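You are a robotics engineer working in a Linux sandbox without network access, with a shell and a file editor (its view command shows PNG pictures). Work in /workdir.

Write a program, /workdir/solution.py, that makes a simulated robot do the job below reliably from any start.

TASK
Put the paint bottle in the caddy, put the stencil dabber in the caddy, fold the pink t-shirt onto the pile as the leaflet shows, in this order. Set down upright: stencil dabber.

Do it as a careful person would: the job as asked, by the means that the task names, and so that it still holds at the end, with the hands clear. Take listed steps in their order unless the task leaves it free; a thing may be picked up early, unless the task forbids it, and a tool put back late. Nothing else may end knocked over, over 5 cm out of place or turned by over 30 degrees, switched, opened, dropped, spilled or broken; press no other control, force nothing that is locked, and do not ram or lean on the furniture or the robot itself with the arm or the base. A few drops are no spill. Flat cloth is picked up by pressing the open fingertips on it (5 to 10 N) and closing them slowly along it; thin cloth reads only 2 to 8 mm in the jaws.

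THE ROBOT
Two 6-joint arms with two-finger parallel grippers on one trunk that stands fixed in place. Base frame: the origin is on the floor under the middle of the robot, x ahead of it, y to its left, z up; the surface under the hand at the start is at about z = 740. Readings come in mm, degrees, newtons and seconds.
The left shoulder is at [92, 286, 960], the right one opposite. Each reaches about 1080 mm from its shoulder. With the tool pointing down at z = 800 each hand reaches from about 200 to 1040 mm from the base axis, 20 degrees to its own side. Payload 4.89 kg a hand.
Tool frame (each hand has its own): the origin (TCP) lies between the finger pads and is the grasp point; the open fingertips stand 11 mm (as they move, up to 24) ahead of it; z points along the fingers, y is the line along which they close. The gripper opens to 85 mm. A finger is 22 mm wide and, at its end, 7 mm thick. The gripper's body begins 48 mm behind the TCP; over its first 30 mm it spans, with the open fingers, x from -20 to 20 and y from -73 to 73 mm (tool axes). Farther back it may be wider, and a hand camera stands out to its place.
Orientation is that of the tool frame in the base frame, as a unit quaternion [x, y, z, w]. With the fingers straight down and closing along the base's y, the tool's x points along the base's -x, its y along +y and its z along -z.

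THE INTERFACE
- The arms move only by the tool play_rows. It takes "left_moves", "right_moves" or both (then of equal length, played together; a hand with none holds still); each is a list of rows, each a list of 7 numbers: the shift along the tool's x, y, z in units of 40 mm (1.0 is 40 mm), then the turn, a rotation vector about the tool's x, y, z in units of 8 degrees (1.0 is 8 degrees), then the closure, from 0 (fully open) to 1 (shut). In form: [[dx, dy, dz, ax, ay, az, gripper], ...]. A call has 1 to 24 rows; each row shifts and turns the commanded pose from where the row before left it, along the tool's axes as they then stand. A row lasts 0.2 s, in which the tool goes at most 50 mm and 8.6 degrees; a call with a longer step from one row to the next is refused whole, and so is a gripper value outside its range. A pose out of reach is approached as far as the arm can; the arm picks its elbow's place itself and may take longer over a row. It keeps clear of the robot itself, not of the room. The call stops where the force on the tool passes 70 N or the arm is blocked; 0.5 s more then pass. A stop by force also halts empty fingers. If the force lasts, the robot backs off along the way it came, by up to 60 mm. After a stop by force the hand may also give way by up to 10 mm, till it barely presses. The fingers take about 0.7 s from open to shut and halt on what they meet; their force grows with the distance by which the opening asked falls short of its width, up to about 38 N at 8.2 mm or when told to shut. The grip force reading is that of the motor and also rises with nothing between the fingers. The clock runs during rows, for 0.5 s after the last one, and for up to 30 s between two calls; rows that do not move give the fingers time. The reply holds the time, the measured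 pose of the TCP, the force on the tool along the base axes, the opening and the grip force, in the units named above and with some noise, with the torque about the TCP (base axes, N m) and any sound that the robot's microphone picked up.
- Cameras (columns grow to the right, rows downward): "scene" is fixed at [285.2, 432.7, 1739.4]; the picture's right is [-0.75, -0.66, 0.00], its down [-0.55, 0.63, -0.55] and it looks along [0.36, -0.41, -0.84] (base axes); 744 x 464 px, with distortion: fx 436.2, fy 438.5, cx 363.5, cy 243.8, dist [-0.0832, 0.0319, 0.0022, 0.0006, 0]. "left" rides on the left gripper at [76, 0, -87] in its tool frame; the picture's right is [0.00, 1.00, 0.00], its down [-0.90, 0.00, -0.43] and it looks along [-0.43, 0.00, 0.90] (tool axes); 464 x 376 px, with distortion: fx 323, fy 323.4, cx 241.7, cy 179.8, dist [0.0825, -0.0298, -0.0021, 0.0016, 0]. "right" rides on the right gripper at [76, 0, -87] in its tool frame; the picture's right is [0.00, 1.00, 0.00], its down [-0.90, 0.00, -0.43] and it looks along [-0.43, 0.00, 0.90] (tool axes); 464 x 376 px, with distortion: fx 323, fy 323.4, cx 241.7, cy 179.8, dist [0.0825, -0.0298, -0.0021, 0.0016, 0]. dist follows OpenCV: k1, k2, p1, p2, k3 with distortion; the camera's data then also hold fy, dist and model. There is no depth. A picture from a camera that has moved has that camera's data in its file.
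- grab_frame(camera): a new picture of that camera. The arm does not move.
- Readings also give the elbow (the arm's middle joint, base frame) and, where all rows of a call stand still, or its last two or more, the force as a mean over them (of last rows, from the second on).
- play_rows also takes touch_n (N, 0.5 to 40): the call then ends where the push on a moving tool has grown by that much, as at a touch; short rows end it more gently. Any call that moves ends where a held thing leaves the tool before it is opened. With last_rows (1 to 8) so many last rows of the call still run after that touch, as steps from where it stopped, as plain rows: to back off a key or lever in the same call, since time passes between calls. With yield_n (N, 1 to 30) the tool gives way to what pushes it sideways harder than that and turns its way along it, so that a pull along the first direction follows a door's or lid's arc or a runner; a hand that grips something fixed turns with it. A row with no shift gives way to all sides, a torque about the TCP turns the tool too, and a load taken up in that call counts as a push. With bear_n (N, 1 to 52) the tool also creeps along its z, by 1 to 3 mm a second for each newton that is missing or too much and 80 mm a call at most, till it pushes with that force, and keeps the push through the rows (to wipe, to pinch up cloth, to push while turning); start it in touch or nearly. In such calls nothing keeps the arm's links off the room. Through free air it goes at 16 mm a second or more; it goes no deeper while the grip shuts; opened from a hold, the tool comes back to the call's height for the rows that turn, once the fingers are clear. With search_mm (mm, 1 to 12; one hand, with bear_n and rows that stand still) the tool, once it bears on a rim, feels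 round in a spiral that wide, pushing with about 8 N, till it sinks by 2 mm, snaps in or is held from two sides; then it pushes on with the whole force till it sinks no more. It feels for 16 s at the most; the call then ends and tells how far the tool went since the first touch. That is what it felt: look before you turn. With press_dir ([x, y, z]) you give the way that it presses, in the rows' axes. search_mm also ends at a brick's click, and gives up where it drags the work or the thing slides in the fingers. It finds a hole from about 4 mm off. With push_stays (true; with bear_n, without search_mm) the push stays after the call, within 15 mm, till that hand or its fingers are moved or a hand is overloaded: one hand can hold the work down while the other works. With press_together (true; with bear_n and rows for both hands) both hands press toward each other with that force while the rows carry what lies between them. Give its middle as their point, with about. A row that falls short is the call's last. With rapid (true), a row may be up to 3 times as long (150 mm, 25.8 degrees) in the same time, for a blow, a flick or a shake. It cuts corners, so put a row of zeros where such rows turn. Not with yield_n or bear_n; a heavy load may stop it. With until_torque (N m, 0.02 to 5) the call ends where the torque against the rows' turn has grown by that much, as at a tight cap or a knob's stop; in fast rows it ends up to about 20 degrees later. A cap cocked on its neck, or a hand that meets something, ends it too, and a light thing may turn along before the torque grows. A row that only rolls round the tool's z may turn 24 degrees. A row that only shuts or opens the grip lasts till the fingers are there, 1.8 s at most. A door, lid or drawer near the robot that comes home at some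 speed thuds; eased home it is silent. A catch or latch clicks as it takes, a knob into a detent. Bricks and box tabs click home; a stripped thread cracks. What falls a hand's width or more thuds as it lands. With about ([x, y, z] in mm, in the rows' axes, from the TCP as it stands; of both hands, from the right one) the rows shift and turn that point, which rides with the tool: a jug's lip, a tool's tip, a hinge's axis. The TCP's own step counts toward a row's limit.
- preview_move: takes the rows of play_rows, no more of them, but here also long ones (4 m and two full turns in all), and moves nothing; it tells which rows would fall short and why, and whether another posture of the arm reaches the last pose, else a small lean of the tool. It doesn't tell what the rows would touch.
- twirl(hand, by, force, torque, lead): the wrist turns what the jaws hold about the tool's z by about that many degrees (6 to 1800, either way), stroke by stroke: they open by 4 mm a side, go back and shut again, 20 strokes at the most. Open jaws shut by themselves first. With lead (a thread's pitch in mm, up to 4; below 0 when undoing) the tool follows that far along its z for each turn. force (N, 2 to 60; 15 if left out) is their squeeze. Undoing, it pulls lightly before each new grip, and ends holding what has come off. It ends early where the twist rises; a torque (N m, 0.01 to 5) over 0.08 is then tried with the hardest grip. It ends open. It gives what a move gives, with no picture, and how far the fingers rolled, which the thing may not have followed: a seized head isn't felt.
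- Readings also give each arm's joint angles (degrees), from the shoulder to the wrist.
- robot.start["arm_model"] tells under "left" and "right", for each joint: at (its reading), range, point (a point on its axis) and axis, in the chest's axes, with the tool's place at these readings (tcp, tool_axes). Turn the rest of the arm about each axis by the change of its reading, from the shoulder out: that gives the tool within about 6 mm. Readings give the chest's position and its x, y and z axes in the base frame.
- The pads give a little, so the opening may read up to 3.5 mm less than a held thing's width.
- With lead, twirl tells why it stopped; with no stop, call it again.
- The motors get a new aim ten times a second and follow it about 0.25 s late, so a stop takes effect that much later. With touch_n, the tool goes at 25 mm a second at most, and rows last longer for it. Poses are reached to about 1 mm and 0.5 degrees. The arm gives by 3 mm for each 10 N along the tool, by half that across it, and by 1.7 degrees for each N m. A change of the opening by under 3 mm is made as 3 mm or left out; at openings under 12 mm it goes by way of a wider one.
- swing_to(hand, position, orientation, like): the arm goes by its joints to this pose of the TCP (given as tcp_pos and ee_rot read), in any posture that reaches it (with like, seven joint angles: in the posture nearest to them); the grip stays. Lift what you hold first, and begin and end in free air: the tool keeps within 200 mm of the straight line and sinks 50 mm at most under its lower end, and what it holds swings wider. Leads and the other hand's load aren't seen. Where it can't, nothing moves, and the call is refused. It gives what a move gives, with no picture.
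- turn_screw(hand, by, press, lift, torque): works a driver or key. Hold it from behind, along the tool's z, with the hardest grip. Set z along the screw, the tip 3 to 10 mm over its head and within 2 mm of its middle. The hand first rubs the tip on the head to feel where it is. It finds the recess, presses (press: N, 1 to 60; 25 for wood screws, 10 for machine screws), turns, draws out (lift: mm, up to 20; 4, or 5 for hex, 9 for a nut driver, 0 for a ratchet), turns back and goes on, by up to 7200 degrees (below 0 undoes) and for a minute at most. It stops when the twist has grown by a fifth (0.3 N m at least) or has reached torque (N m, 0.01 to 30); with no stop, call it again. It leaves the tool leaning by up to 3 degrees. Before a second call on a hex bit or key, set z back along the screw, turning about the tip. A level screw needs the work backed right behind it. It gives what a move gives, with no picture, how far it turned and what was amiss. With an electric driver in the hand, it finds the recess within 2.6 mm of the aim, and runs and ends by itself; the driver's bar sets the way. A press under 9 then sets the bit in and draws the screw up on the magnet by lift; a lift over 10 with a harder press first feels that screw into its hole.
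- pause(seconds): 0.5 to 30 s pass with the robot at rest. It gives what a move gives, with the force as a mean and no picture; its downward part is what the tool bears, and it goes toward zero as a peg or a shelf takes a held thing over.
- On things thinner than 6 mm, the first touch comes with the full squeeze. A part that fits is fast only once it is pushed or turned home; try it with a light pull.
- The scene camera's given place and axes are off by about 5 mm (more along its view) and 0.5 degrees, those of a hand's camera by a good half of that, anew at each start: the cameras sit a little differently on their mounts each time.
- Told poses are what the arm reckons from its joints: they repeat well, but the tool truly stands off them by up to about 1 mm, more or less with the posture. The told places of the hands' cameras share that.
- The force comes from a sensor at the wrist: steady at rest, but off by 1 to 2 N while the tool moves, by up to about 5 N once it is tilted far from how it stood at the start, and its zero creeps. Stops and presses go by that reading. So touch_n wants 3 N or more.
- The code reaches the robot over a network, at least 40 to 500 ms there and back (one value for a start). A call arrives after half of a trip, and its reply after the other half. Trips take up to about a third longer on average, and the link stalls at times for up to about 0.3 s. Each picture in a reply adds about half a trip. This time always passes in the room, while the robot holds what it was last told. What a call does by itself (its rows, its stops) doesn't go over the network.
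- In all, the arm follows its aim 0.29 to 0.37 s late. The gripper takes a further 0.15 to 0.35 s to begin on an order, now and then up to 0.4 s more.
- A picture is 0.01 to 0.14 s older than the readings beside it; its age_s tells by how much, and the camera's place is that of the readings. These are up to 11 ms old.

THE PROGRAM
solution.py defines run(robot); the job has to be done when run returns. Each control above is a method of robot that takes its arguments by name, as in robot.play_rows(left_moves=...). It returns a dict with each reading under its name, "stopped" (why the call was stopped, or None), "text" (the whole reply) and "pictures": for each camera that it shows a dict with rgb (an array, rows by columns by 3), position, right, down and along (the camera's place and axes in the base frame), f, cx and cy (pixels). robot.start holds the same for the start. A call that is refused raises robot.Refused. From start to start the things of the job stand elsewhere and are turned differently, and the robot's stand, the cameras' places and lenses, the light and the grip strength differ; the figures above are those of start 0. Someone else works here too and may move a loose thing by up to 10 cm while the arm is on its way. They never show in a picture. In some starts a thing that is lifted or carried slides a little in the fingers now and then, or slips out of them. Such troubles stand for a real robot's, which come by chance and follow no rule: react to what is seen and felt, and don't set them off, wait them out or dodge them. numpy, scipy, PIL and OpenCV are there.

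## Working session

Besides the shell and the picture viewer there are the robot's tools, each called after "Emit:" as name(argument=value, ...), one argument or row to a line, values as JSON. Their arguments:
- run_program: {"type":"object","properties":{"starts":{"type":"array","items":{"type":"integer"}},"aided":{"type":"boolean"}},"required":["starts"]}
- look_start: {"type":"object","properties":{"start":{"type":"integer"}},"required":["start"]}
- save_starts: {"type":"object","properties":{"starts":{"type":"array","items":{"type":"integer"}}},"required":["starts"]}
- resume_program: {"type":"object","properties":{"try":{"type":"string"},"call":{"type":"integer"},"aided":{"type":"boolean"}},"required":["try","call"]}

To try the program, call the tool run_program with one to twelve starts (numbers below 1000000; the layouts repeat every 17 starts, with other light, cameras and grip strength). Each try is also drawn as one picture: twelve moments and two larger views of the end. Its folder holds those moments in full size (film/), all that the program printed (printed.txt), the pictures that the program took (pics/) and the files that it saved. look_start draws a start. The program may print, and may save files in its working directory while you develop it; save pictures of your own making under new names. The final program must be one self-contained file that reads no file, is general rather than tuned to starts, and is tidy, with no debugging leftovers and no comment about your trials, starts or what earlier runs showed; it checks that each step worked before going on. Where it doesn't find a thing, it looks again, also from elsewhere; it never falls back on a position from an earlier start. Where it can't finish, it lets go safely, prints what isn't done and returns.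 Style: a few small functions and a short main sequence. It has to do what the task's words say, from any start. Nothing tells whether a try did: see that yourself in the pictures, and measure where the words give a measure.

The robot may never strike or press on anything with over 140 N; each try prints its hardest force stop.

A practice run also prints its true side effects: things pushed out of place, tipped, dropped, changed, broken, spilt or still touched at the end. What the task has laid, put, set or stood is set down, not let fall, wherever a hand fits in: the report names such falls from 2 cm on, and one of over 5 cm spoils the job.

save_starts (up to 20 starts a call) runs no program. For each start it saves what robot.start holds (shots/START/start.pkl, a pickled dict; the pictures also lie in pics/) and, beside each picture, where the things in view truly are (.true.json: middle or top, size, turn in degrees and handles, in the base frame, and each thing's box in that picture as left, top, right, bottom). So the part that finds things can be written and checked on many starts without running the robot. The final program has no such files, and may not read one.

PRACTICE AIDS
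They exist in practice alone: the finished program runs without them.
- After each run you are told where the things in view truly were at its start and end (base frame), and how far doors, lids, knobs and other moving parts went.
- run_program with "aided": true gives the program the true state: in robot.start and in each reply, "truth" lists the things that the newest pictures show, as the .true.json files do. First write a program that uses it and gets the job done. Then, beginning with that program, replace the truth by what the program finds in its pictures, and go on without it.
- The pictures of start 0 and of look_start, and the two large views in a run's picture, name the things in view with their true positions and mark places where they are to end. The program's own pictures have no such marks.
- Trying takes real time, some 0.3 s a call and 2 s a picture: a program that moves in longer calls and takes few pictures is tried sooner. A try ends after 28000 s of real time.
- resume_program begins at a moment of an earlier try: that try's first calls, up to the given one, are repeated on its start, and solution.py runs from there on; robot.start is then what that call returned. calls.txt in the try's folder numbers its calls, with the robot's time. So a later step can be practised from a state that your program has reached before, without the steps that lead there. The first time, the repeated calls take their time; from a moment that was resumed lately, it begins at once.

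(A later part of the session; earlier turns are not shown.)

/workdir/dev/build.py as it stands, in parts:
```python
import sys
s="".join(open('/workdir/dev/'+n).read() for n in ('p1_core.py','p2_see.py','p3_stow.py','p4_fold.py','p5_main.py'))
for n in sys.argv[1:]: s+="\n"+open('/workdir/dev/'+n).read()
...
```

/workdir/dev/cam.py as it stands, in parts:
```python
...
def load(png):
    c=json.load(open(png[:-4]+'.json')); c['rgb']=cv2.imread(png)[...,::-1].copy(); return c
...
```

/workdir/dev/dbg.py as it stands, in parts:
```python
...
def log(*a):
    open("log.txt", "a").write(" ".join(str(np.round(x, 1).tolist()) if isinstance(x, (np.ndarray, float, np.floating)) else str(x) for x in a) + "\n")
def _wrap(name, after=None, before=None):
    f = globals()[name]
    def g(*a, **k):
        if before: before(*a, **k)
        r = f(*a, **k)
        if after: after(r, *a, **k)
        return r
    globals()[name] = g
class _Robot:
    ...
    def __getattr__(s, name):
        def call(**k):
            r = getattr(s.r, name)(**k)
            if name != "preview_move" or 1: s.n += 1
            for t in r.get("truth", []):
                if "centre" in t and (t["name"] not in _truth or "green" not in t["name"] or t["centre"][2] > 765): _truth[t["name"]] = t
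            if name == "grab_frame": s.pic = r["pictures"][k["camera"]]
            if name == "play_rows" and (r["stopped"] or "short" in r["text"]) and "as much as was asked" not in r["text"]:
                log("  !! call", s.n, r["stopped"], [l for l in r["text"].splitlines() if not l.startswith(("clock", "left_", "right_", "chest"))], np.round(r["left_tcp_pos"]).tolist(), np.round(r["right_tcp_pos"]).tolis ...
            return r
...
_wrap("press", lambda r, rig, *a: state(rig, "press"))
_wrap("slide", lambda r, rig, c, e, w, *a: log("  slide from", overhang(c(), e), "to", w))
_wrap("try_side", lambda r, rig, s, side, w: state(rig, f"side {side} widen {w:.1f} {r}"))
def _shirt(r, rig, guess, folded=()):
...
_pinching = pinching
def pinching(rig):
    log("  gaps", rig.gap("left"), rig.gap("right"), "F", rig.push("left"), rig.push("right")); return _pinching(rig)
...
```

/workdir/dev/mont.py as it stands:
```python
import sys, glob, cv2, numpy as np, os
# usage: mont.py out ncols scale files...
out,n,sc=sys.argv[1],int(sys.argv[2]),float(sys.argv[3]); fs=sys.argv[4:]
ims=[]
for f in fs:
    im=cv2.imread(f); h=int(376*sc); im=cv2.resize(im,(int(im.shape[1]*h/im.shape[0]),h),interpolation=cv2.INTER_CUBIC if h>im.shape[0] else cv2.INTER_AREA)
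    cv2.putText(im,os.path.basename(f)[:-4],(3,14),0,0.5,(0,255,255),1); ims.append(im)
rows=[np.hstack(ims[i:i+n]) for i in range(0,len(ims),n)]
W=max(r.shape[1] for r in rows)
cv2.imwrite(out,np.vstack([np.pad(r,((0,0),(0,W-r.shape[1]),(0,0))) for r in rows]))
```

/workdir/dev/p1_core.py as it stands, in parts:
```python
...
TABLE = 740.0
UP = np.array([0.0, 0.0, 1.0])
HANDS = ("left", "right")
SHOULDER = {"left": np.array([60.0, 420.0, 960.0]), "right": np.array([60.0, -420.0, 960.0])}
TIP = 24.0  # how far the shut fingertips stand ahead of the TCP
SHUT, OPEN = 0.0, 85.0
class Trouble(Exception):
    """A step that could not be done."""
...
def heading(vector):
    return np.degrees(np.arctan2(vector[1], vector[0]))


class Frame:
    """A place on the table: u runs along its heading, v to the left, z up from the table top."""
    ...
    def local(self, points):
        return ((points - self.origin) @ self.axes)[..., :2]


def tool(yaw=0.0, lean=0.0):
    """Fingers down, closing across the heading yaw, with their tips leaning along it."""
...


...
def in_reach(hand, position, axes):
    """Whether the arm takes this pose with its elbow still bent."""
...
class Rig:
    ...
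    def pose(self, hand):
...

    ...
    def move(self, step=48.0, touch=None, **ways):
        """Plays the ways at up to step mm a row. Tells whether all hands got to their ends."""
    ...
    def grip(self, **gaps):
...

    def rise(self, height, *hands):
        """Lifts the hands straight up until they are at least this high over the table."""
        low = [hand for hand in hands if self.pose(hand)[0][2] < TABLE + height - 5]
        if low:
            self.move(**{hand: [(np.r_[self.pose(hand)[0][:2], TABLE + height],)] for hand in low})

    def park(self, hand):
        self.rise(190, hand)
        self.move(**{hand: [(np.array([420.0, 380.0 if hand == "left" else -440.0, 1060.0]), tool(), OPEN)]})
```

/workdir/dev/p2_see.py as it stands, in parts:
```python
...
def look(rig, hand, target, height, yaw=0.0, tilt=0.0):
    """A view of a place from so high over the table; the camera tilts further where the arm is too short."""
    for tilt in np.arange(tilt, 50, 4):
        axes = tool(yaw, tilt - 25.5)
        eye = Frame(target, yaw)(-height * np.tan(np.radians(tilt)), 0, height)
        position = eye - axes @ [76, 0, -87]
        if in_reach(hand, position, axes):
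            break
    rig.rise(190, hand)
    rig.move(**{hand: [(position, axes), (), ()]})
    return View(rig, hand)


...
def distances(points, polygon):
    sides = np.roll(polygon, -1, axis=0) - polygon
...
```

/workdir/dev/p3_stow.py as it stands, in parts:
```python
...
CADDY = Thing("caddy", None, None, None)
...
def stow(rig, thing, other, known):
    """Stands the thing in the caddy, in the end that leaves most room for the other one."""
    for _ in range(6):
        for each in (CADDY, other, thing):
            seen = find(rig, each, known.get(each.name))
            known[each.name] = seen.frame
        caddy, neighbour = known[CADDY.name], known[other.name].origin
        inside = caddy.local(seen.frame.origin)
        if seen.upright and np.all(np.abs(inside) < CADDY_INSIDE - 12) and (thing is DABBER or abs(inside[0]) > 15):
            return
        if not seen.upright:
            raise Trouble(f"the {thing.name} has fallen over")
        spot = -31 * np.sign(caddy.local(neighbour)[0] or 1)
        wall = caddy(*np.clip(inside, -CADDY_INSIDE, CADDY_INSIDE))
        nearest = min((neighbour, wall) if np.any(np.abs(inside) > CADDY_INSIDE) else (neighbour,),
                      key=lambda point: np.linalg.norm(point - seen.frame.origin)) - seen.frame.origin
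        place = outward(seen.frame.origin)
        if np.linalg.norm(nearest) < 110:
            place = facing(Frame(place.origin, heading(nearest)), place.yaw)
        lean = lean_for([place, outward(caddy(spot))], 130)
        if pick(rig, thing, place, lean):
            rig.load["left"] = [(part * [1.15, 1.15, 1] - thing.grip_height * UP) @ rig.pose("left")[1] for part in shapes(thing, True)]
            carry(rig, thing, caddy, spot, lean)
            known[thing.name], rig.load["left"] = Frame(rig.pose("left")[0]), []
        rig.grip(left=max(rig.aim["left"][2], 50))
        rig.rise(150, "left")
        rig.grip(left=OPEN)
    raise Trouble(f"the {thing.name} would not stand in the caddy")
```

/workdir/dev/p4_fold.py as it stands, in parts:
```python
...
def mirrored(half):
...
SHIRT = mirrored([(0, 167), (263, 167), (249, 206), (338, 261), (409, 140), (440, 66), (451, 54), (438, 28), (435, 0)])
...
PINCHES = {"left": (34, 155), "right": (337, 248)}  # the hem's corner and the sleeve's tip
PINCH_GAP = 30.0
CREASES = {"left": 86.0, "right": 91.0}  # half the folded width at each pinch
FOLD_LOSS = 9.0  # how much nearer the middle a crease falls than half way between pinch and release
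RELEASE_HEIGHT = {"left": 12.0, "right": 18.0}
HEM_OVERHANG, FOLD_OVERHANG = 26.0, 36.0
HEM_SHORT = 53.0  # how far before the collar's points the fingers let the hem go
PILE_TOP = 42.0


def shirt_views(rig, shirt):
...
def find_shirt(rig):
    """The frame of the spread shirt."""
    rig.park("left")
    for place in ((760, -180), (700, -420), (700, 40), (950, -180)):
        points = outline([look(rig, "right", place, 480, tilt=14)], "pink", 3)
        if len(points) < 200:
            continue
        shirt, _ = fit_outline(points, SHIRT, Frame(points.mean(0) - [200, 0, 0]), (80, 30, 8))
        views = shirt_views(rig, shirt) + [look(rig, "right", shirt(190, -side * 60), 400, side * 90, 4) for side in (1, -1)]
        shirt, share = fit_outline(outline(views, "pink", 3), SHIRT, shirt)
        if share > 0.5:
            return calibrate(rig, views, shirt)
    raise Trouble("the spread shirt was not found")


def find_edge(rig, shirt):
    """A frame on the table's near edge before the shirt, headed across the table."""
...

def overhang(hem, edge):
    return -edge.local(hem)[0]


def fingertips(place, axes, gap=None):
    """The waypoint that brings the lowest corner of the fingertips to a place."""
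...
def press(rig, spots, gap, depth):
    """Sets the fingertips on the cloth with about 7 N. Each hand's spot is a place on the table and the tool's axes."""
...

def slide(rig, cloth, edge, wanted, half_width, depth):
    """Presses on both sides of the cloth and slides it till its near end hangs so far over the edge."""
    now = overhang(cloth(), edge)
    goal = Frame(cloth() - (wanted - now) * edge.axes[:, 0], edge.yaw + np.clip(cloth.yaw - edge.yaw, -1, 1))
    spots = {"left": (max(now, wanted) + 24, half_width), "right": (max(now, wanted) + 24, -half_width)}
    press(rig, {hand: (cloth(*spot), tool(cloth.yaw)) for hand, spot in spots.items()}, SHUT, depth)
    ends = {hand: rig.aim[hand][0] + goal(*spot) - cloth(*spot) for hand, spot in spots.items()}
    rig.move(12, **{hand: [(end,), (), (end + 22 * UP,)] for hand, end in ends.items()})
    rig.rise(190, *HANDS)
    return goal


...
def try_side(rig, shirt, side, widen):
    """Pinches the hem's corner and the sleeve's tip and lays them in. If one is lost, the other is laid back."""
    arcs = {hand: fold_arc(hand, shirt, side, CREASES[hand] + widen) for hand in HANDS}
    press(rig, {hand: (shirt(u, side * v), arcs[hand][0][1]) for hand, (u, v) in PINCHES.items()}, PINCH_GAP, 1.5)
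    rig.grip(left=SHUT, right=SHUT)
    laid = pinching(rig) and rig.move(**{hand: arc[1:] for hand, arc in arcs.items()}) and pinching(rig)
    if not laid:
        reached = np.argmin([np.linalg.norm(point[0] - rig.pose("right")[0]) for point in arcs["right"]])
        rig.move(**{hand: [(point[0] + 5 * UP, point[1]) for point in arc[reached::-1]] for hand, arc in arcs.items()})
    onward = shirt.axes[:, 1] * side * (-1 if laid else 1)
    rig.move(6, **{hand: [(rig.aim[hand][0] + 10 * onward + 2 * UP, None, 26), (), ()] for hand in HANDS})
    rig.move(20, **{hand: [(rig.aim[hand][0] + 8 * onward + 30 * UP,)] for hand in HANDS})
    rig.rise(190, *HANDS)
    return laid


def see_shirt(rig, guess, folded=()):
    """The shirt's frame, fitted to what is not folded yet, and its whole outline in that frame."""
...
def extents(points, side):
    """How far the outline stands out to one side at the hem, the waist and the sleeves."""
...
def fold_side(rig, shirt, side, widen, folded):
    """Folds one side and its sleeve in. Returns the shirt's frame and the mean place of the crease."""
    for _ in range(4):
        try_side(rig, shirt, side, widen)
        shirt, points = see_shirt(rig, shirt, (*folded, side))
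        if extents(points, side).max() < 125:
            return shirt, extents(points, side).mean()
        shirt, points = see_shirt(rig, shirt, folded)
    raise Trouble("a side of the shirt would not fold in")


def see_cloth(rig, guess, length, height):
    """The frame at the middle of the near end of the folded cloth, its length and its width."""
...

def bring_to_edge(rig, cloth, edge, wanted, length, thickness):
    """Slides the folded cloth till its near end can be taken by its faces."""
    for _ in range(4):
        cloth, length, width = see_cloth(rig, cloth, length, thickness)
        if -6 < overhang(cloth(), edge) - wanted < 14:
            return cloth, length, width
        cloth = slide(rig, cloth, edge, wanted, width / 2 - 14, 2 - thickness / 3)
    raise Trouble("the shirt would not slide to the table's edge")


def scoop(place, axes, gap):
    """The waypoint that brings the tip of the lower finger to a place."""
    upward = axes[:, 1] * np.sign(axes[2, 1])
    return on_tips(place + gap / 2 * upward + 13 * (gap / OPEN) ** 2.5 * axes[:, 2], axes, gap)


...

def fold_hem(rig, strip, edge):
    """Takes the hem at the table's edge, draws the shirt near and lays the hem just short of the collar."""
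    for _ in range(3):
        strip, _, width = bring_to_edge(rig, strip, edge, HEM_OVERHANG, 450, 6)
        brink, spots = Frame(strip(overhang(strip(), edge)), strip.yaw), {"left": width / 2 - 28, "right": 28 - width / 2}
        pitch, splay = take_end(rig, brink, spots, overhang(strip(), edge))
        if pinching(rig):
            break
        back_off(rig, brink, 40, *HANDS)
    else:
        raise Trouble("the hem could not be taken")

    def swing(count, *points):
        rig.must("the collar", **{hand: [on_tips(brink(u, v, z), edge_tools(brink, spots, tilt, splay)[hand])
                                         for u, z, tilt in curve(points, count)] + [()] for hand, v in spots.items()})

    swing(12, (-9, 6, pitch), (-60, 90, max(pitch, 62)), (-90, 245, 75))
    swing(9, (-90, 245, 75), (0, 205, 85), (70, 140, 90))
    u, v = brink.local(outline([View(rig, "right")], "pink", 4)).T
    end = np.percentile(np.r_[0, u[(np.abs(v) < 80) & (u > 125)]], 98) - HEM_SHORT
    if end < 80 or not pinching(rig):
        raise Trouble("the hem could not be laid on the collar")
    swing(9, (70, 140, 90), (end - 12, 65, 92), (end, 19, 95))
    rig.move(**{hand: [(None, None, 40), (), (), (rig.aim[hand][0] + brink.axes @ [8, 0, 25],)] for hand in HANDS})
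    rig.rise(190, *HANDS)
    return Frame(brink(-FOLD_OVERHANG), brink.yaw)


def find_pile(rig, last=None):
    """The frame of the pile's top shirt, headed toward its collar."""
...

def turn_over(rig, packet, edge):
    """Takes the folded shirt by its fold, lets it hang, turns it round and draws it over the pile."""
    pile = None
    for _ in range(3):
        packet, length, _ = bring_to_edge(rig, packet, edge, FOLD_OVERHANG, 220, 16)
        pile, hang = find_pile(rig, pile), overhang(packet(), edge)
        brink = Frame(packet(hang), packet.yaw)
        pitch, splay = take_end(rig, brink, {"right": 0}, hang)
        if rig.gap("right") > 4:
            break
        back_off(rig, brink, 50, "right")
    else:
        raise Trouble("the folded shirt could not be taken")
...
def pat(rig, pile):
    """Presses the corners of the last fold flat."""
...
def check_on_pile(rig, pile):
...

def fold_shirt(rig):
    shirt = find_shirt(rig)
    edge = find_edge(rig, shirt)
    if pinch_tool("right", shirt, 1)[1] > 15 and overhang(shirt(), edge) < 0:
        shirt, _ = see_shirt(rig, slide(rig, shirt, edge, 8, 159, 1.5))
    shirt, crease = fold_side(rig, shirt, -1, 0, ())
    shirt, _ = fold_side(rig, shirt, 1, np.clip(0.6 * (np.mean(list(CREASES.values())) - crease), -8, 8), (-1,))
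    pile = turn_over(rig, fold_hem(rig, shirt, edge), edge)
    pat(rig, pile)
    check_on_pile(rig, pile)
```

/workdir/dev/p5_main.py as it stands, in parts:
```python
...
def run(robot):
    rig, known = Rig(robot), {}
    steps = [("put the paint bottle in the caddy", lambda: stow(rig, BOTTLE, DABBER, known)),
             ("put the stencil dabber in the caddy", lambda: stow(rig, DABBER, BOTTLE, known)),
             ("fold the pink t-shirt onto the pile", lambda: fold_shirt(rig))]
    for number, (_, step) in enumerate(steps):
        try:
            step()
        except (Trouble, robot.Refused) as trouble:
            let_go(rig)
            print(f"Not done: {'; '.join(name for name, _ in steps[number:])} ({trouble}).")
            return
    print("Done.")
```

```bash
cd /workdir/dev; cat > sub.py <<'E'
def sub(fn, a, b):
    s=open(fn).read(); assert s.count(a)==1, (fn, a, s.count(a)); open(fn,'w').write(s.replace(a,b))
def cut(fn, a, z, b):
    """replace from the start of a up to (not including) z"""
    s=open(fn).read(); assert s.count(a)==1, (fn, a, s.count(a)); i=s.index(a); j=s.index(z,i+1) if z else len(s); open(fn,'w').write(s[:i]+b+s[j:])
E
python3 - <<'E'
from sub import *
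cut('p1_core.py','    def rise(self',None,'''    def rise(self, height, *hands):
        """Lifts the hands until they are at least this high over the table, drawing a stretched arm in."""
        ways = {}
        for hand in hands:
            position, axes = self.pose(hand)
            if position[2] < TABLE + height - 5:
                goals = [Frame(position, heading(position - SHOULDER[hand]))(-back, 0, height) for back in range(0, 100, 10)]
                ways[hand] = [(next((goal for goal in goals if in_reach(hand, goal, axes)), goals[-1]),)]
        if ways:
            self.move(**ways)

    def travel(self, hand, position, axes):
        """Takes a hand high over the table to a pose, by way of its resting place if it cannot go straight."""
        way = [(position, axes, None if self.load[hand] else OPEN), (), ()]
        self.rise(190, hand)
        if not self.move(**{hand: way}):
            self.move(**{hand: [(REST[hand], tool())] + way})

    def park(self, hand):
        if np.linalg.norm(self.pose(hand)[0] - REST[hand]) > 10:
            self.travel(hand, REST[hand], tool())
''')
sub('p1_core.py','TIP = 24.0','REST = {"left": np.array([420.0, 380.0, 1060.0]), "right": np.array([520.0, -380.0, 1060.0])}\nTIP = 24.0')
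sub('p2_see.py','''    rig.rise(190, hand)
    rig.move(**{hand: [(position, axes), (), ()]})
''','''    rig.travel(hand, position, axes)
''')
sub('p3_stow.py','''        rig.grip(left=max(rig.aim["left"][2], 50))
        rig.rise(150, "left")
        rig.grip(left=OPEN)
''','''        rig.grip(left=max(rig.aim["left"][2], 50))
''')
sub('p3_stow.py','''    for _ in range(6):
        for each in (CADDY''','''    rig.park("right")
    for _ in range(6):
        for each in (CADDY''')
f='p4_fold.py'
cut(f,'CREASES =','RELEASE_HEIGHT','''RELEASES = {"left": 57.0, "right": -28.0}  # the v at which each pinch is let go
HALF_WIDTH = 91.0
''')
sub(f,'PILE_TOP = 42.0','PILE_TOP = 42.0\nWORK_Y = (-130.0, -100.0)  # where both arms reach the shirt best')
sub(f,'''        views = shirt_views(rig, shirt) + [look(rig, "right", shirt(190, -side * 60), 400, side * 90, 4) for side in (1, -1)]
''','''        views = [look(rig, "right", shirt(190, -60), 400, 90, 4), *shirt_views(rig, shirt), look(rig, "right", shirt(190, 60), 400, -90, 4)]
''')
cut(f,'def slide(','def pinching','''def slide_goal(cloth, polygon, edge, wanted, obstacles):
    """Where the cloth's near end hangs so far over the edge before the robot, or as near to that as the obstacles allow."""
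    back = (overhang(cloth(), edge) - wanted) * edge.axes[:, 0]
    aside = (np.clip(cloth()[1], *WORK_Y) - cloth()[1]) * edge.axes[:, 1]
    yaw = edge.yaw + np.clip(cloth.yaw - edge.yaw, -1, 1)
    room = min(20, distances(cloth.local(obstacles), polygon).min() - 8)
    for shift in [b * back + a * aside for b in (1, 0.5, 0) for a in (1, 0.75, 0.5, 0.25, 0)]:
        if all(distances(Frame(cloth() + k * shift, yaw).local(obstacles), polygon).min() > room for k in (0.5, 1)):
            return Frame(cloth() + shift, yaw)
    return cloth


def slide(rig, cloth, goal, u, v, depth):
    """Presses on the cloth at both its sides and slides it to the goal."""
    spots = {"left": (u, v), "right": (u, -v)}
    press(rig, {hand: (cloth(*spot), tool(cloth.yaw)) for hand, spot in spots.items()}, SHUT, depth)
    ends = {hand: rig.aim[hand][0] + goal(*spot) - cloth(*spot) for hand, spot in spots.items()}
    rig.move(12, **{hand: [(end, tool(goal.yaw)), (), (end + 22 * UP,)] for hand, end in ends.items()})
    rig.rise(190, *HANDS)


def fold_arc(hand, shirt, side, release):
    """The way of one hand from its pinch over the crease to its release, leaning as little as its reach allows."""
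    u, start = PINCHES[hand]
    for lean in range(0, 45, 3):
        swivel, way = 0.8 * np.clip(heading(shirt(u, side * start) - SHOULDER[hand]) - shirt.yaw, -lean, lean), []
        for k in (1 - np.cos(np.linspace(0, np.pi, 15))) / 2:
            height = 2 + 0.72 * (start - HALF_WIDTH) * max(np.sin(np.pi * k), 0) ** 0.9 + k * (RELEASE_HEIGHT[hand] - 2)
            place = shirt(u, side * (start + k * (release - start)), height)
            way.append(fingertips(place, tool(shirt.yaw + swivel * (1 - 2 * k), lean)))
        if all(in_reach(hand, *point[:2]) for point in way):
            break
    return way


''')
sub(f,'fold_arc(hand, shirt, side, CREASES[hand] + widen)','fold_arc(hand, shirt, side, RELEASES[hand] + 2 * widen[hand])')
sub(f,'''Returns the shirt's frame and the mean place of the crease."""''','''Returns the shirt's frame and the place of the crease."""''')
sub(f,'return shirt, extents(points, side).mean()','return shirt, extents(points, side)')
cut(f,'def bring_to_edge','def scoop','''def bring_to_edge(rig, cloth, edge, wanted, length, thickness, obstacles):
    """Slides the folded cloth till its near end can be taken by its faces."""
    for _ in range(4):
        cloth, length, width = see_cloth(rig, cloth, length, thickness)
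        goal = slide_goal(cloth, mirrored([(0, width / 2), (length, width / 2), (length, 0)]), edge, wanted, obstacles)
        now = overhang(cloth(), edge)
        if -6 < now - wanted < 14 and abs(cloth.local(goal())[1]) < 35:
            return cloth, length, width
        slide(rig, cloth, goal, max(now, wanted) + 24, width / 2 - 14, 2 - thickness / 3)
        cloth = goal
    raise Trouble("the shirt would not slide to the table's edge")


''')
sub(f,'def fold_hem(rig, strip, edge):','def fold_hem(rig, strip, edge, obstacles):')
sub(f,'HEM_OVERHANG, 450, 6)','HEM_OVERHANG, 450, 6, obstacles)')
sub(f,'def turn_over(rig, packet, edge):','def turn_over(rig, packet, edge, pile, obstacles):')
sub(f,'    pile = None\n','')
sub(f,'FOLD_OVERHANG, 220, 16)','FOLD_OVERHANG, 220, 16, obstacles)')
cut(f,'def fold_shirt',None,'''def fold_shirt(rig, caddy):
    shirt = find_shirt(rig)
    edge, pile = find_edge(rig, shirt), find_pile(rig)
    ring = [(k * i + (1 - abs(k)) * t, k * t * 0 + j) for k in () for i in () for j in () for t in ()]
    obstacles = np.vstack([border(caddy, 70, 45), border(pile, 115, 95)])
    goal = slide_goal(shirt, SHIRT, edge, 2, obstacles)
    if np.linalg.norm(goal() - shirt()) > 15:
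        slide(rig, shirt, goal, 28, 155, 1.5)
        shirt, _ = see_shirt(rig, goal)
    shirt, crease = fold_side(rig, shirt, -1, dict.fromkeys(HANDS, 0), ())
    widen = np.clip(0.6 * (HALF_WIDTH - crease), -8, 8)
    shirt, _ = fold_side(rig, shirt, 1, {"left": widen[0], "right": widen[2]}, (-1,))
    pile = turn_over(rig, fold_hem(rig, shirt, edge, obstacles), edge, pile, obstacles)
    pat(rig, pile)
    check_on_pile(rig, pile)
'''.replace('''    ring = [(k * i + (1 - abs(k)) * t, k * t * 0 + j) for k in () for i in () for j in () for t in ()]\n''',''))
sub(f,'def overhang(','''def border(frame, u, v):
    """Points all round a rectangle with these half sides."""
    return np.array([frame(*place) for t in np.linspace(-1, 1, 11) for k in (1, -1) for place in ((t * u, k * v), (k * u, t * v))])


def overhang(''')
sub('p5_main.py','fold_shirt(rig))','fold_shirt(rig, known[CADDY.name]))')
sub('dbg.py','''_wrap("slide", lambda r, rig, c, e, w, *a: log("  slide from", overhang(c(), e), "to", w))''','''_wrap("slide", lambda r, rig, c, g, *a: log("  slide by", c.local(g()), g.yaw - c.yaw, "to", g.origin[:2]))
_wrap("fold_arc", lambda r, h, s, side, rel: log("  arc", h, "release", rel, "lean", np.degrees(np.arccos(-r[0][1][2, 2]))))''')
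sub('dbg.py','widen {w:.1f}','')
sub('dbg.py','if not l.startswith(("clock", "left_", "right_", "chest"))','if not l.startswith(("clock", "left_", "right_", "chest")) and "joints allow" not in l')
E
python3 build.py dbg.py
```

```text
924 lines
```

Emit:
run_program(
  starts=[2,6,9,13,11,12],
  aided=true,
)

```text
start 2: the program ran to its end; ended at 248 s after 176 calls; force stops 0; side effects: none; picture: runs/017_start2/film.png
truly, at the start (base frame, mm): paint bottle middle [561.0, 17.0, 782.0], turned -84.0 degrees; caddy top [627.0, 177.0, 744.0], turned 94.0 degrees; stencil dabber middle [796.0, 16.0, 768.0], turned -172.0 degrees; pink t-shirt middle [775.0, -293.0, 742.0], its own corners (two of the hem, then the upper outer ends) [[551.0, -469.0, 742.0], [537.0, -137.0, 742.0], [879.0, -36.0, 743.0], [901.0, -540.0, 743.0]], the middle of its top edge [978.0, -284.0, 742.0], 100% lying open; caddy middle [627.0, 177.0, 757.0], turned 94.0 degrees
truly, at the end (base frame, mm): paint bottle middle [596.0, 174.0, 786.0], turned -70.0 degrees; caddy top [627.0, 177.0, 744.0], turned 94.0 degrees; stencil dabber middle [658.0, 178.0, 772.0], turned -165.0 degrees; pink t-shirt middle [701.0, -210.0, 741.0], its own corners (two of the hem, then the upper outer ends) [[487.0, -308.0, 683.0], [520.0, 10.0, 744.0], [874.0, 4.0, 742.0], [747.0, -474.0, 750.0]], the middle of its top edge [894.0, -262.0, 742.0], 100% lying open; caddy middle [627.0, 177.0, 757.0], turned 94.0 degrees; leaflet middle [1109.0, -327.0, 873.0], turned -91.0 degrees
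Not done: fold the pink t-shirt onto the pile (a side of the shirt would not fold in).

start 6: the program ran to its end; ended at 270 s after 178 calls; force stops 0; side effects: none; picture: runs/017_start6/film.png
truly, at the start (base frame, mm): paint bottle middle [443.0, 307.0, 782.0], turned 64.0 degrees; caddy top [613.0, 185.0, 744.0], turned -20.0 degrees; stencil dabber middle [474.0, 200.0, 768.0], turned 9.0 degrees; pink t-shirt middle [704.0, -145.0, 742.0], its own corners (two of the hem, then the upper outer ends) [[475.0, -314.0, 742.0], [471.0, 19.0, 742.0], [816.0, 109.0, 743.0], [822.0, -396.0, 743.0]], the middle of its top edge [907.0, -143.0, 742.0], 100% lying open; caddy middle [613.0, 185.0, 757.0], turned -20.0 degrees
truly, at the end (base frame, mm): paint bottle middle [624.0, 212.0, 786.0], turned 59.0 degrees; caddy top [613.0, 184.0, 744.0], turned -20.0 degrees; stencil dabber middle [602.0, 150.0, 772.0], turned 1.0 degrees; pink t-shirt middle [559.0, -118.0, 742.0], its own corners (two of the hem, then the upper outer ends) [[363.0, -146.0, 695.0], [363.0, -109.0, 693.0], [673.0, -165.0, 757.0], [662.0, -69.0, 754.0]], the middle of its top edge [757.0, -109.0, 742.0], 48% lying open; caddy middle [613.0, 184.0, 757.0], turned -20.0 degrees
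Not done: fold the pink t-shirt onto the pile (the hands stopped short of the collar).

start 9: the program ran to its end; ended at 245 s after 157 calls; force stops 0; side effects: none; picture: runs/017_start9/film.png
truly, at the start (base frame, mm): paint bottle middle [610.0, 96.0, 782.0], turned -133.0 degrees; caddy top [734.0, 216.0, 744.0], turned -60.0 degrees; stencil dabber middle [546.0, 195.0, 768.0], turned -60.0 degrees; pink t-shirt middle [637.0, -120.0, 742.0], its own corners (two of the hem, then the upper outer ends) [[408.0, -290.0, 742.0], [403.0, 43.0, 742.0], [748.0, 134.0, 742.0], [755.0, -371.0, 743.0]], the middle of its top edge [840.0, -117.0, 742.0], 100% lying open; caddy middle [734.0, 216.0, 757.0], turned -60.0 degrees
truly, at the end (base frame, mm): paint bottle middle [761.0, 233.0, 786.0], turned -178.0 degrees; caddy top [734.0, 216.0, 744.0], turned -60.0 degrees; stencil dabber middle [707.0, 203.0, 772.0], turned -55.0 degrees; pink t-shirt middle [553.0, -121.0, 741.0], its own corners (two of the hem, then the upper outer ends) [[358.0, -147.0, 684.0], [364.0, -96.0, 683.0], [662.0, -174.0, 756.0], [656.0, -70.0, 754.0]], the middle of its top edge [751.0, -117.0, 742.0], 48% lying open; folded green t-shirt middle [640.0, -522.0, 771.0], turned -100.0 degrees; folded green t-shirt middle [637.0, -535.0, 750.0], turned -103.0 degrees
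Not done: fold the pink t-shirt onto the pile (the hands stopped short of the collar).

start 13: the program ran to its end; ended at 377 s after 196 calls; force stops 0; side effects: none; picture: runs/017_start13/film.png
truly, at the start (base frame, mm): paint bottle middle [736.0, 265.0, 782.0], turned 92.0 degrees; caddy top [638.0, 82.0, 744.0], turned -101.0 degrees; stencil dabber middle [507.0, 74.0, 768.0], turned 70.0 degrees; pink t-shirt middle [740.0, -184.0, 742.0], its own corners (two of the hem, then the upper outer ends) [[501.0, -339.0, 742.0], [517.0, -7.0, 742.0], [867.0, 62.0, 743.0], [842.0, -442.0, 743.0]], the middle of its top edge [943.0, -194.0, 742.0], 100% lying open; caddy middle [638.0, 82.0, 757.0], turned -101.0 degrees
truly, at the end (base frame, mm): paint bottle middle [670.0, 75.0, 786.0], turned 75.0 degrees; caddy top [638.0, 82.0, 744.0], turned -101.0 degrees; stencil dabber middle [606.0, 88.0, 772.0], turned 50.0 degrees; pink t-shirt middle [742.0, -563.0, 798.0], its own corners (two of the hem, then the upper outer ends) [[852.0, -506.0, 783.0], [863.0, -599.0, 780.0], [758.0, -525.0, 797.0], [752.0, -631.0, 795.0]], the middle of its top edge [849.0, -585.0, 807.0], 27% lying open; folded green t-shirt middle [747.0, -562.0, 771.0], turned -86.0 degrees; folded green t-shirt middle [749.0, -569.0, 750.0], turned -89.0 degrees
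Done.

start 11: the program ran to its end; ended at 284 s after 187 calls; force stops 0; side effects: none; picture: runs/017_start11/film.png
truly, at the start (base frame, mm): paint bottle middle [556.0, 208.0, 782.0], turned -26.0 degrees; caddy top [812.0, 269.0, 744.0], turned 0.0 degrees; stencil dabber middle [709.0, 233.0, 768.0], turned 176.0 degrees; pink t-shirt middle [798.0, -126.0, 742.0], its own corners (two of the hem, then the upper outer ends) [[565.0, -291.0, 742.0], [568.0, 42.0, 742.0], [915.0, 125.0, 743.0], [911.0, -380.0, 743.0]], the middle of its top edge [1001.0, -128.0, 742.0], 100% lying open; caddy middle [812.0, 269.0, 757.0], turned 0.0 degrees
truly, at the end (base frame, mm): paint bottle middle [811.0, 300.0, 786.0], turned -10.0 degrees; caddy top [812.0, 269.0, 744.0], turned 0.0 degrees; stencil dabber middle [811.0, 238.0, 772.0], turned 163.0 degrees; pink t-shirt middle [656.0, -530.0, 795.0], its own corners (two of the hem, then the upper outer ends) [[765.0, -429.0, 792.0], [770.0, -550.0, 788.0], [665.0, -476.0, 799.0], [682.0, -577.0, 795.0]], the middle of its top edge [760.0, -502.0, 785.0], 26% lying open; folded green t-shirt middle [675.0, -524.0, 771.0], turned -74.0 degrees; folded green t-shirt middle [677.0, -527.0, 750.0], turned -77.0 degrees
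Done.

start 12: the program ran to its end; ended at 383 s after 208 calls; force stops 0; side effects: none; picture: runs/017_start12/film.png
truly, at the start (base frame, mm): paint bottle middle [727.0, 120.0, 782.0], turned 29.0 degrees; caddy top [929.0, 136.0, 744.0], turned -121.0 degrees; stencil dabber middle [638.0, 185.0, 768.0], turned 38.0 degrees; pink t-shirt middle [807.0, -239.0, 742.0], its own corners (two of the hem, then the upper outer ends) [[565.0, -390.0, 742.0], [587.0, -57.0, 742.0], [938.0, 6.0, 743.0], [905.0, -498.0, 743.0]], the middle of its top edge [1009.0, -252.0, 742.0], 100% lying open
truly, at the end (base frame, mm): paint bottle middle [954.0, 119.0, 786.0], turned 46.0 degrees; caddy top [929.0, 136.0, 744.0], turned -121.0 degrees; stencil dabber middle [902.0, 151.0, 772.0], turned 33.0 degrees; pink t-shirt middle [739.0, -153.0, 745.0], its own corners (two of the hem, then the upper outer ends) [[524.0, -144.0, 717.0], [527.0, -80.0, 730.0], [838.0, -227.0, 756.0], [850.0, -126.0, 757.0]], the middle of its top edge [936.0, -188.0, 742.0], 51% lying open
Not done: fold the pink t-shirt onto the pile (the hem could not be taken).
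```

```bash
cd /workdir/runs; cat > ../dev/L <<'E'
#!/bin/bash
# L run starts... : compact fold log
r=$1; shift
for s in "$@"; do echo "== $s"; grep -v -e "  find " -e "^\[pick" -e "^\[stowed" -e "^\[press" -e "  arc" -e "^\[end" /workdir/runs/${r}_start$s/log.txt | sed -e 's/, /,/g' -e 's/ real=[0-9]*//' -e 's/out of reach,approached as far as the arm can//g' | cut -c1-${W:-260}; done
E
chmod +x ../dev/L; ../dev/L 017 2 6 9 12
```

```text
== 2
[find_shirt] c92 t=110 | l [420,380,1059] F=0.3 gap=85.3 | r [734,-246,1032] F=0.2 gap=85.3
  frame [543.0,-301.8] 2.7 trim [0.58,-3.42,1.17,-0.08,0.04,0.31] own [[0,-167,2],[2,165,2],[348,250,3],[347,-254,3],[435,-2,2]] top 8
  edge [499.4,-303.8] 0.1
  pile [689.5,-669.6] 13.8 err [-2.5,1.4] -77.0
  slide by [-38.0,173.7] -1.5 to [497.0,-130.1]
  shirt [470.0,-123.4] -10.5 ext [164.3,167.0,247.0] [153.0,165.1,197.1] own [[58,-167,2],[0,161,3],[347,250,2],[344,-254,3],[433,-3,2]] top 34
  gaps 0.0 1.4 F 0.9 8.9
[side -1  False] c116 t=151 | l [472,-300,930] F=0.2 gap=25.9 | r [753,-448,929] F=-0.2 gap=25.6
  shirt [472.0,-133.0] -11.2 ext [166.2,167.3,243.7] [153.7,163.2,238.4] own [[48,-162,-6],[1,165,3],[348,251,2],[339,-245,4],[432,-3,2]] top 32
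  shirt [471.2,-129.7] -11.5 ext [164.3,165.9,244.3] [157.5,166.1,240.8] own [[51,-164,-6],[1,162,3],[348,250,2],[342,-246,4],[433,-3,2]] top 32
  gaps 0.0 2.2 F 0.5 8.5
[side -1  False] c133 t=178 | l [470,-307,930] F=-0.3 gap=25.9 | r [748,-458,930] F=-0.3 gap=25.9
  shirt [473.0,-138.5] -12.5 ext [166.3,166.9,244.4] [151.3,163.6,238.4] own [[47,-150,-54],[2,167,3],[348,252,2],[343,-244,7],[432,-1,2]] top 15
  shirt [473.4,-136.4] -12.5 ext [165.3,165.7,244.3] [152.9,166.4,241.5] own [[47,-152,-54],[2,165,3],[348,250,2],[343,-246,7],[432,-3,2]] top 15
  gaps 0.0 2.2 F 0.4 7.6
[side -1  False] c150 t=206 | l [470,-313,930] F=0.1 gap=25.9 | r [745,-469,930] F=-0.8 gap=25.9
  shirt [474.0,-144.4] -13.9 ext [166.4,166.6,244.5] [150.5,163.8,237.1] own [[50,-150,-56],[3,168,4],[347,252,2],[345,-241,9],[434,-1,2]] top 16
  shirt [474.7,-143.2] -13.7 ext [165.6,165.3,243.9] [155.3,166.6,240.2] own [[50,-151,-56],[3,167,4],[347,250,2],[344,-243,9],[433,-3,2]] top 16
  gaps 0.0 2.2 F 0.7 7.4
[side -1  False] c167 t=234 | l [467,-320,929] F=-0.2 gap=25.9 | r [739,-481,929] F=-0.5 gap=25.9
  shirt [474.8,-151.6] -14.7 ext [166.5,166.4,245.0] [150.7,164.1,239.3] own [[51,-148,-57],[3,168,4],[347,252,2],[345,-243,10],[433,-1,2]] top 15
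  shirt [475.7,-150.4] -14.6 ext [166.1,165.2,243.5] [154.5,166.9,242.5] own [[51,-150,-57],[2,166,4],[346,250,2],[344,-245,10],[433,-3,2]] top 15
PRINT Not done: fold the pink t-shirt onto the pile (a side of the shirt would not fold in).
== 6
[find_shirt] c102 t=142 | l [421,381,1058] F=0.2 gap=85.1 | r [656,-94,1032] F=0.6 gap=85.1
  frame [471.8,-147.6] 0.6 trim [-1.35,0.83,-0.73,-0.47,-0.08,-0.18] own [[1,-166,2],[1,167,2],[347,253,3],[348,-252,3],[435,0,2]] top 8
  edge [399.0,-148.4] -0.2
  pile [671.5,-560.8] 6.6 err [-2.5,-0.8] -84.0
  slide by [-74.5,18.7] 0.0 to [397.1,-129.8]
  shirt [399.1,-130.1] 0.9 ext [166.1,166.1,245.2] [166.2,165.5,244.9] own [[3,-165,5],[2,167,2],[348,252,2],[348,-252,3],[435,0,2]] top 7
  gaps 3.7 1.9 F 9.5 7.4
  gaps 3.7 1.9 F 1.7 0.5
[side -1  True] c125 t=186 | l [434,-169,930] F=0.2 gap=26.3 | r [735,-79,929] F=-1.4 gap=25.9
  shirt [396.6,-145.1] 1.3 ext [166.3,166.7,242.8] [89.1,90.3,91.2] own [[6,-22,17],[2,167,2],[348,254,2],[343,48,16],[434,1,2]] top 24
  gaps 1.9 3.0 F 9.5 7.6
  gaps 1.9 2.2 F 1.0 0.2
[side 1  True] c137 t=214 | l [430,-103,931] F=0.5 gap=25.9 | r [736,-184,930] F=-1.0 gap=25.5
  shirt [391.5,-129.6] 1.5 ext [88.6,90.1,88.8] [95.0,94.7,94.6] own [[8,-28,17],[9,28,13],[349,-55,17],[341,42,14],[435,-2,2]] top 23
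  cloth [391.6,-132.2] 1.4 size 447.6 186.7 own [[8,-25,17],[9,31,13],[349,-51,17],[341,45,14],[435,2,2]] top 23
  slide by [-18.5,2.6] -0.5 to [373.1,-129.9]
  cloth [375.8,-130.0] 0.6 size 449.0 186.3 own [[6,-23,14],[9,28,6],[350,-53,17],[343,44,14],[435,0,2]] top 23
[take_end (54,3) hang 23] c174 t=262 | l [381,-58,768] F=1.1 gap=4.4 | r [382,-197,769] F=1.1 gap=3.7
  gaps 4.4 3.7 F 1.1 1.1
  !! call 175 None ["right hand : row 4 (row 4: the arm would meet the robot's body; short by 24.0 mm and 2.0 degrees)"] [341.0,-59.0,816.0] [355.0,-196.0,794.0]
  !! call 178 None ["right hand : row 1 (row 1: the arm would meet the robot's body; short by 14.0 mm and 0.0 degrees)"] [341.0,-58.0,808.0] [355.0,-196.0,795.0]
PRINT Not done: fold the pink t-shirt onto the pile (the hands stopped short of the collar).
== 9
[find_shirt] c90 t=134 | l [420,380,1061] F=0.4 gap=85.1 | r [593,-74,1032] F=0.1 gap=85.1
  frame [405.9,-124.6] 0.7 trim [0.8,0.45,0.72,-0.48,0.13,-0.29] own [[0,-165,2],[-1,168,2],[345,255,2],[346,-250,3],[434,2,2]] top 8
  edge [398.6,-124.7] -0.2
  pile [638.5,-523.4] -9.8 err [-1.5,-1.4] -100.0
  gaps 3.6 2.0 F 7.9 7.9
  gaps 3.6 2.0 F 1.1 0.8
[side -1  True] c103 t=161 | l [440,-163,931] F=-0.1 gap=25.6 | r [741,-75,929] F=-0.6 gap=25.9
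  shirt [405.9,-141.1] 0.7 ext [166.5,166.7,241.7] [89.4,91.6,93.0] own [[5,-21,17],[-1,168,2],[346,255,2],[338,52,17],[432,2,2]] top 21
  gaps 2.3 2.0 F 8.6 7.1
  gaps 2.3 2.0 F 1.4 0.5
[side 1  True] c115 t=186 | l [439,-100,930] F=-0.1 gap=26.5 | r [744,-186,930] F=0.1 gap=25.9
  shirt [400.5,-125.9] 0.9 ext [89.6,90.3,88.7] [96.3,97.4,96.8] own [[6,-28,17],[10,37,18],[343,-57,16],[338,47,14],[433,-1,2]] top 22
  cloth [401.2,-130.6] 1.1 size 446.8 189.0 own [[5,-24,17],[10,41,18],[342,-54,16],[338,50,14],[432,2,2]] top 22
  slide by [-28.7,1.2] -0.3 to [372.5,-129.9]
  cloth [374.8,-127.9] 0.3 size 447.2 189.6 own [[3,-27,11],[6,34,4],[343,-53,16],[338,51,14],[433,3,2]] top 22
[take_end (54,3) hang 24] c153 t=238 | l [381,-54,769] F=1.2 gap=3.6 | r [380,-196,769] F=1.1 gap=4.9
  gaps 3.6 4.9 F 1.2 1.1
  !! call 154 None ["right hand : row 4 (row 4: the arm would meet the robot's body; short by 25.0 mm and 2.0 degrees)"] [341.0,-54.0,816.0] [355.0,-196.0,794.0]
  !! call 157 None ["right hand : row 1 (row 1: the arm would meet the robot's body; short by 14.0 mm and 0.0 degrees)"] [341.0,-54.0,808.0] [355.0,-196.0,794.0]
PRINT Not done: fold the pink t-shirt onto the pile (the hands stopped short of the collar).
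== 12
[find_shirt] c112 t=171 | l [422,382,1061] F=-0.3 gap=85.2 | r [770,-190,1032] F=0.7 gap=85.2
  frame [575.4,-224.0] -3.7 trim [1.95,-2.64,1.66,-0.27,0.07,-0.15] own [[0,-166,2],[1,167,2],[347,253,3],[347,-252,3],[434,0,2]] top 8
  edge [549.2,-222.3] -0.2
  pile [758.7,-680.4] -17.5 err [-2.3,-0.4] -108.0
  slide by [-31.1,45.2] 2.6 to [547.4,-176.9]
  shirt [543.4,-176.0] -4.2 ext [165.8,166.6,243.8] [165.6,165.9,244.5] own [[4,-165,-5],[-1,165,4],[347,252,2],[345,-252,3],[434,1,2]] top 8
  gaps 4.0 2.8 F 6.5 7.6
  gaps 3.6 2.8 F 1.3 1.1
[side -1  True] c135 t=219 | l [575,-217,930] F=-0.7 gap=25.6 | r [885,-154,930] F=0.1 gap=26.0
  shirt [542.1,-189.6] -4.3 ext [166.4,166.9,242.0] [87.1,86.5,87.1] own [[3,-22,16],[0,167,3],[347,254,2],[339,56,24],[433,1,2]] top 24
  gaps 2.4 2.0 F 7.3 7.7
  gaps 2.4 2.0 F 0.8 0.4
[side 1  True] c147 t=244 | l [580,-150,929] F=-0.3 gap=26.4 | r [880,-258,929] F=0.0 gap=26.0
  shirt [538.6,-176.5] -3.7 ext [93.7,92.8,91.4] [90.7,90.2,90.6] own [[3,-25,15],[9,39,16],[344,-46,25],[339,46,18],[433,-1,2]] top 25
  cloth [538.7,-175.2] -3.6 size 446.3 186.1 own [[3,-27,15],[9,38,16],[344,-48,25],[339,44,18],[433,-4,2]] top 25
  slide by [-18.0,44.2] 2.4 to [523.5,-130.0]
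  cloth [516.3,-124.4] -8.5 size 445.9 187.1 own [[4,-30,0],[7,35,-1],[339,-58,16],[336,45,17],[430,-5,2]] top 22
[take_end (42,10) hang 33] c171 t=292 | l [538,-57,766] F=-2.1 gap=5.2 | r [517,-195,766] F=-0.7 gap=0.0
  gaps 5.2 0.0 F -2.1 -0.7
  cloth [512.6,-124.4] -8.5 size 445.4 187.5 own [[7,-25,-9],[9,34,-5],[341,-56,16],[336,46,17],[431,-2,2]] top 22
[take_end (42,10) hang 37] c184 t=327 | l [538,-58,767] F=-2.1 gap=6.4 | r [516,-196,766] F=-0.2 gap=0.0
  gaps 6.4 0.0 F -2.1 -0.2
  cloth [509.0,-124.0] -8.4 size 447.9 187.7 own [[10,-24,-13],[11,35,-9],[343,-56,16],[338,47,17],[433,-1,2]] top 22
  slide by [14.4,2.1] 7.2 to [523.5,-124.1]
  cloth [512.0,-116.2] -9.1 size 445.3 189.2 own [[18,-29,-20],[10,36,-8],[340,-59,16],[336,44,17],[431,-4,2]] top 24
[take_end (42,10) hang 38] c206 t=378 | l [534,-49,760] F=-6.6 gap=8.8 | r [516,-189,766] F=-0.2 gap=0.0
  gaps 8.8 0.0 F -6.6 -0.2
PRINT Not done: fold the pink t-shirt onto the pile (the hem could not be taken).
```

```bash
cd /workdir/runs; ../dev/L 017 13 11; ls 017_start{2,6,9,12,13,11}/[a-t][0-9]*.png | tr '\n' ' ' | sed 's/017_start//g'
```

```text
== 13
[find_shirt] c92 t=151 | l [421,381,1060] F=0.1 gap=85.2 | r [701,-132,1031] F=0.3 gap=85.2
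  frame [508.1,-172.7] -2.8 trim [0.55,-3.54,-2.97,-0.31,0.03,-0.08] own [[1,-166,2],[1,166,2],[347,252,3],[347,-253,3],[435,0,2]] top 8
  edge [447.5,-169.8] 0.0
  pile [744.3,-562.2] 4.4 err [-2.7,-0.2] -86.0
  slide by [-32.3,19.8] 1.8 to [476.8,-151.4]
  shirt [477.6,-152.2] -1.8 ext [166.0,166.2,243.7] [165.6,165.6,244.3] own [[2,-167,2],[0,166,3],[348,251,2],[347,-253,3],[434,0,2]] top 7
  gaps 2.8 2.0 F 7.8 8.0
  gaps 2.8 2.0 F 1.1 1.2
[side -1  True] c115 t=201 | l [510,-193,930] F=0.2 gap=26.0 | r [816,-116,930] F=-0.5 gap=26.0
  shirt [474.9,-168.8] -1.0 ext [166.7,166.5,241.9] [86.8,87.6,89.4] own [[9,-19,16],[1,168,2],[348,253,2],[340,54,18],[433,0,2]] top 20
  gaps 3.2 2.0 F 9.4 7.9
  gaps 3.2 1.6 F 0.5 1.2
[side 1  True] c127 t=229 | l [510,-125,930] F=0.5 gap=26.4 | r [810,-218,931] F=0.2 gap=26.0
  shirt [472.9,-152.1] -0.5 ext [88.9,89.7,89.5] [93.0,93.6,95.8] own [[10,-25,15],[4,27,17],[340,-44,19],[339,42,14],[433,-7,2]] top 25
  cloth [473.7,-152.3] -1.0 size 445.2 186.8 own [[10,-25,15],[3,27,17],[340,-41,19],[338,45,14],[432,-3,2]] top 25
  slide by [-52.5,21.4] 0.0 to [421.5,-130.0]
  cloth [418.1,-130.2] -2.0 size 447.0 187.0 own [[9,-25,8],[3,28,12],[342,-41,19],[340,45,14],[435,-3,2]] top 25
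[take_end (46,3) hang 29] c157 t=288 | l [430,-59,767] F=0.4 gap=4.0 | r [424,-197,767] F=1.6 gap=4.0
  gaps 4.0 4.0 F 0.4 1.6
  gaps 4.0 3.6 F 1.1 0.3
[hem] c163 t=303 | l [592,-64,930] F=0.9 gap=40.0 | r [588,-203,930] F=0.5 gap=39.6
  cloth [414.5,-114.8] -5.4 size 218.0 205.8 own [[217,-49,4],[220,42,2],[113,-37,17],[104,54,13],[201,14,2]] top 47
  pile [744.3,-562.1] 4.3 err [-2.7,-0.1] -86.0
[take_end (42,-4) hang 33] c178 t=333 | l [422,381,1061] F=0.3 gap=84.8 | r [425,-114,766] F=2.1 gap=4.8
[turned] c184 t=353 | l [422,381,1061] F=0.4 gap=84.8 | r [624,-573,930] F=0.5 gap=36.4
  RESULT centre [4.2,-0.0] yaw -2.4 size 228.8 197.0 range [[-109.7,118.3],[-101.3,95.1]] own [[112,48,43],[116,-46,40],[16,36,57],[3,-69,55],[103,-32,67]] top 80
  RESULT centre [3.6,-1.9] yaw -0.9 size 231.1 197.3 range [[-111.8,118.2],[-101.5,95.4]] own [[112,48,43],[116,-46,40],[16,36,57],[3,-69,55],[103,-31,67]] top 79
PRINT Done.
== 11
[find_shirt] c90 t=108 | l [421,380,1061] F=0.0 gap=85.0 | r [754,-80,1031] F=1.9 gap=85.0
  frame [566.4,-122.7] -0.6 trim [1.34,-0.01,-5.26,-0.37,0.16,-0.2] own [[0,-168,2],[0,165,2],[346,251,3],[347,-254,3],[435,-1,2]] top 8
  edge [501.3,-122.1] -0.2
  pile [673.6,-524.3] 16.2 err [-1.4,-0.3] -74.0
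  slide by [-67.2,-0.5] 0.0 to [499.3,-122.6]
  shirt [501.8,-122.5] -0.7 ext [166.2,166.7,245.3] [166.3,166.3,244.3] own [[-1,-168,2],[0,165,4],[347,251,3],[347,-253,2],[434,-1,2]] top 7
  gaps 3.1 2.3 F 8.1 9.4
  gaps 3.1 2.3 F 1.3 0.9
[side -1  True] c113 t=147 | l [535,-162,930] F=0.3 gap=26.5 | r [840,-81,930] F=0.2 gap=26.5
  shirt [500.5,-134.8] -1.0 ext [166.2,166.9,241.7] [87.7,87.3,88.4] own [[6,-22,17],[1,165,3],[347,252,2],[340,58,16],[434,-1,2]] top 20
  gaps 2.3 2.0 F 9.0 8.3
  gaps 2.0 2.0 F 1.1 1.8
[side 1  True] c125 t=169 | l [535,-93,931] F=-0.3 gap=26.1 | r [842,-184,929] F=1.2 gap=26.1
  shirt [495.7,-124.5] -0.3 ext [97.4,94.7,93.9] [89.6,90.0,90.6] own [[6,-24,17],[8,43,15],[344,-49,21],[338,48,14],[433,-2,2]] top 25
  cloth [495.8,-120.0] -0.8 size 448.5 188.5 own [[7,-29,17],[8,38,15],[344,-50,21],[338,47,14],[433,-3,2]] top 25
  slide by [-20.5,-0.2] 0.0 to [475.3,-120.0]
  cloth [477.8,-119.4] -1.0 size 446.6 191.2 own [[3,-30,12],[4,37,9],[340,-48,21],[335,49,14],[432,-1,2]] top 25
[take_end (42,10) hang 24] c150 t=214 | l [480,-48,766] F=0.8 gap=4.7 | r [478,-190,766] F=6.2 gap=4.3
  gaps 4.7 4.3 F 0.8 6.2
  gaps 4.7 4.3 F -0.1 1.4
[hem] c156 t=226 | l [644,-50,930] F=-0.1 gap=39.8 | r [642,-194,931] F=0.7 gap=40.6
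  cloth [467.7,-120.6] -0.4 size 212.3 193.8 own [[208,-36,4],[207,39,5],[109,-49,17],[105,49,12],[200,-3,2]] top 37
  pile [673.5,-524.4] 16.2 err [-1.5,-0.4] -74.0
[take_end (42,10) hang 34] c169 t=248 | l [420,380,1061] F=0.1 gap=85.0 | r [480,-125,766] F=7.2 gap=7.0
[turned] c175 t=265 | l [420,380,1061] F=0.3 gap=85.0 | r [561,-552,929] F=4.7 gap=35.5
  RESULT centre [-5.5,-3.2] yaw -4.4 size 228.2 186.1 range [[-121.3,113.2],[-91.1,95.4]] own [[115,66,53],[86,-50,48],[5,49,59],[-7,-53,55],[88,-2,44]] top 79
  RESULT centre [-5.2,-1.6] yaw -3.7 size 228.5 182.6 range [[-122.3,112.6],[-91.8,94.2]] own [[115,66,52],[85,-52,48],[5,49,59],[-7,-53,55],[89,-3,45]] top 78
PRINT Done.
11/e07.png 11/e08.png 11/p06.png 11/s01.png 11/s02.png 11/s03.png 11/t04.png 11/t05.png 12/s01.png 12/s02.png 12/s03.png 12/t04.png 12/t05.png 12/t06.png 12/t07.png 12/t08.png 13/e07.png 13/e08.png 13/p06.png 13/s01.png 13/s02.png 13/s03.png 13/t04.png 13/t05.png 2/s01.png 2/s02.png 2/s03.png 2/s04.png 2/s05.png 2/s06.png 2/s07.png 2/s08.png 2/s09.png 6/s01.png 6/s02.png 6/s03.png 6/t04.png 6/t05.png 9/s01.png 9/s02.png 9/t03.png 9/t04.png 
```

```bash
cd /workdir/runs; python3 ../dev/mont.py /tmp/m.png 6 0.8 017_start2/s01.png 017_start{6/t05,9/t04,11/t05,12/t05,13/t05}.png; python3 ../dev/mont.py /tmp/m2.png 4 1.1 017_start11/{p06,e08}.png 017_start13/{p06,e08}.png
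```

```text
(no output)
```

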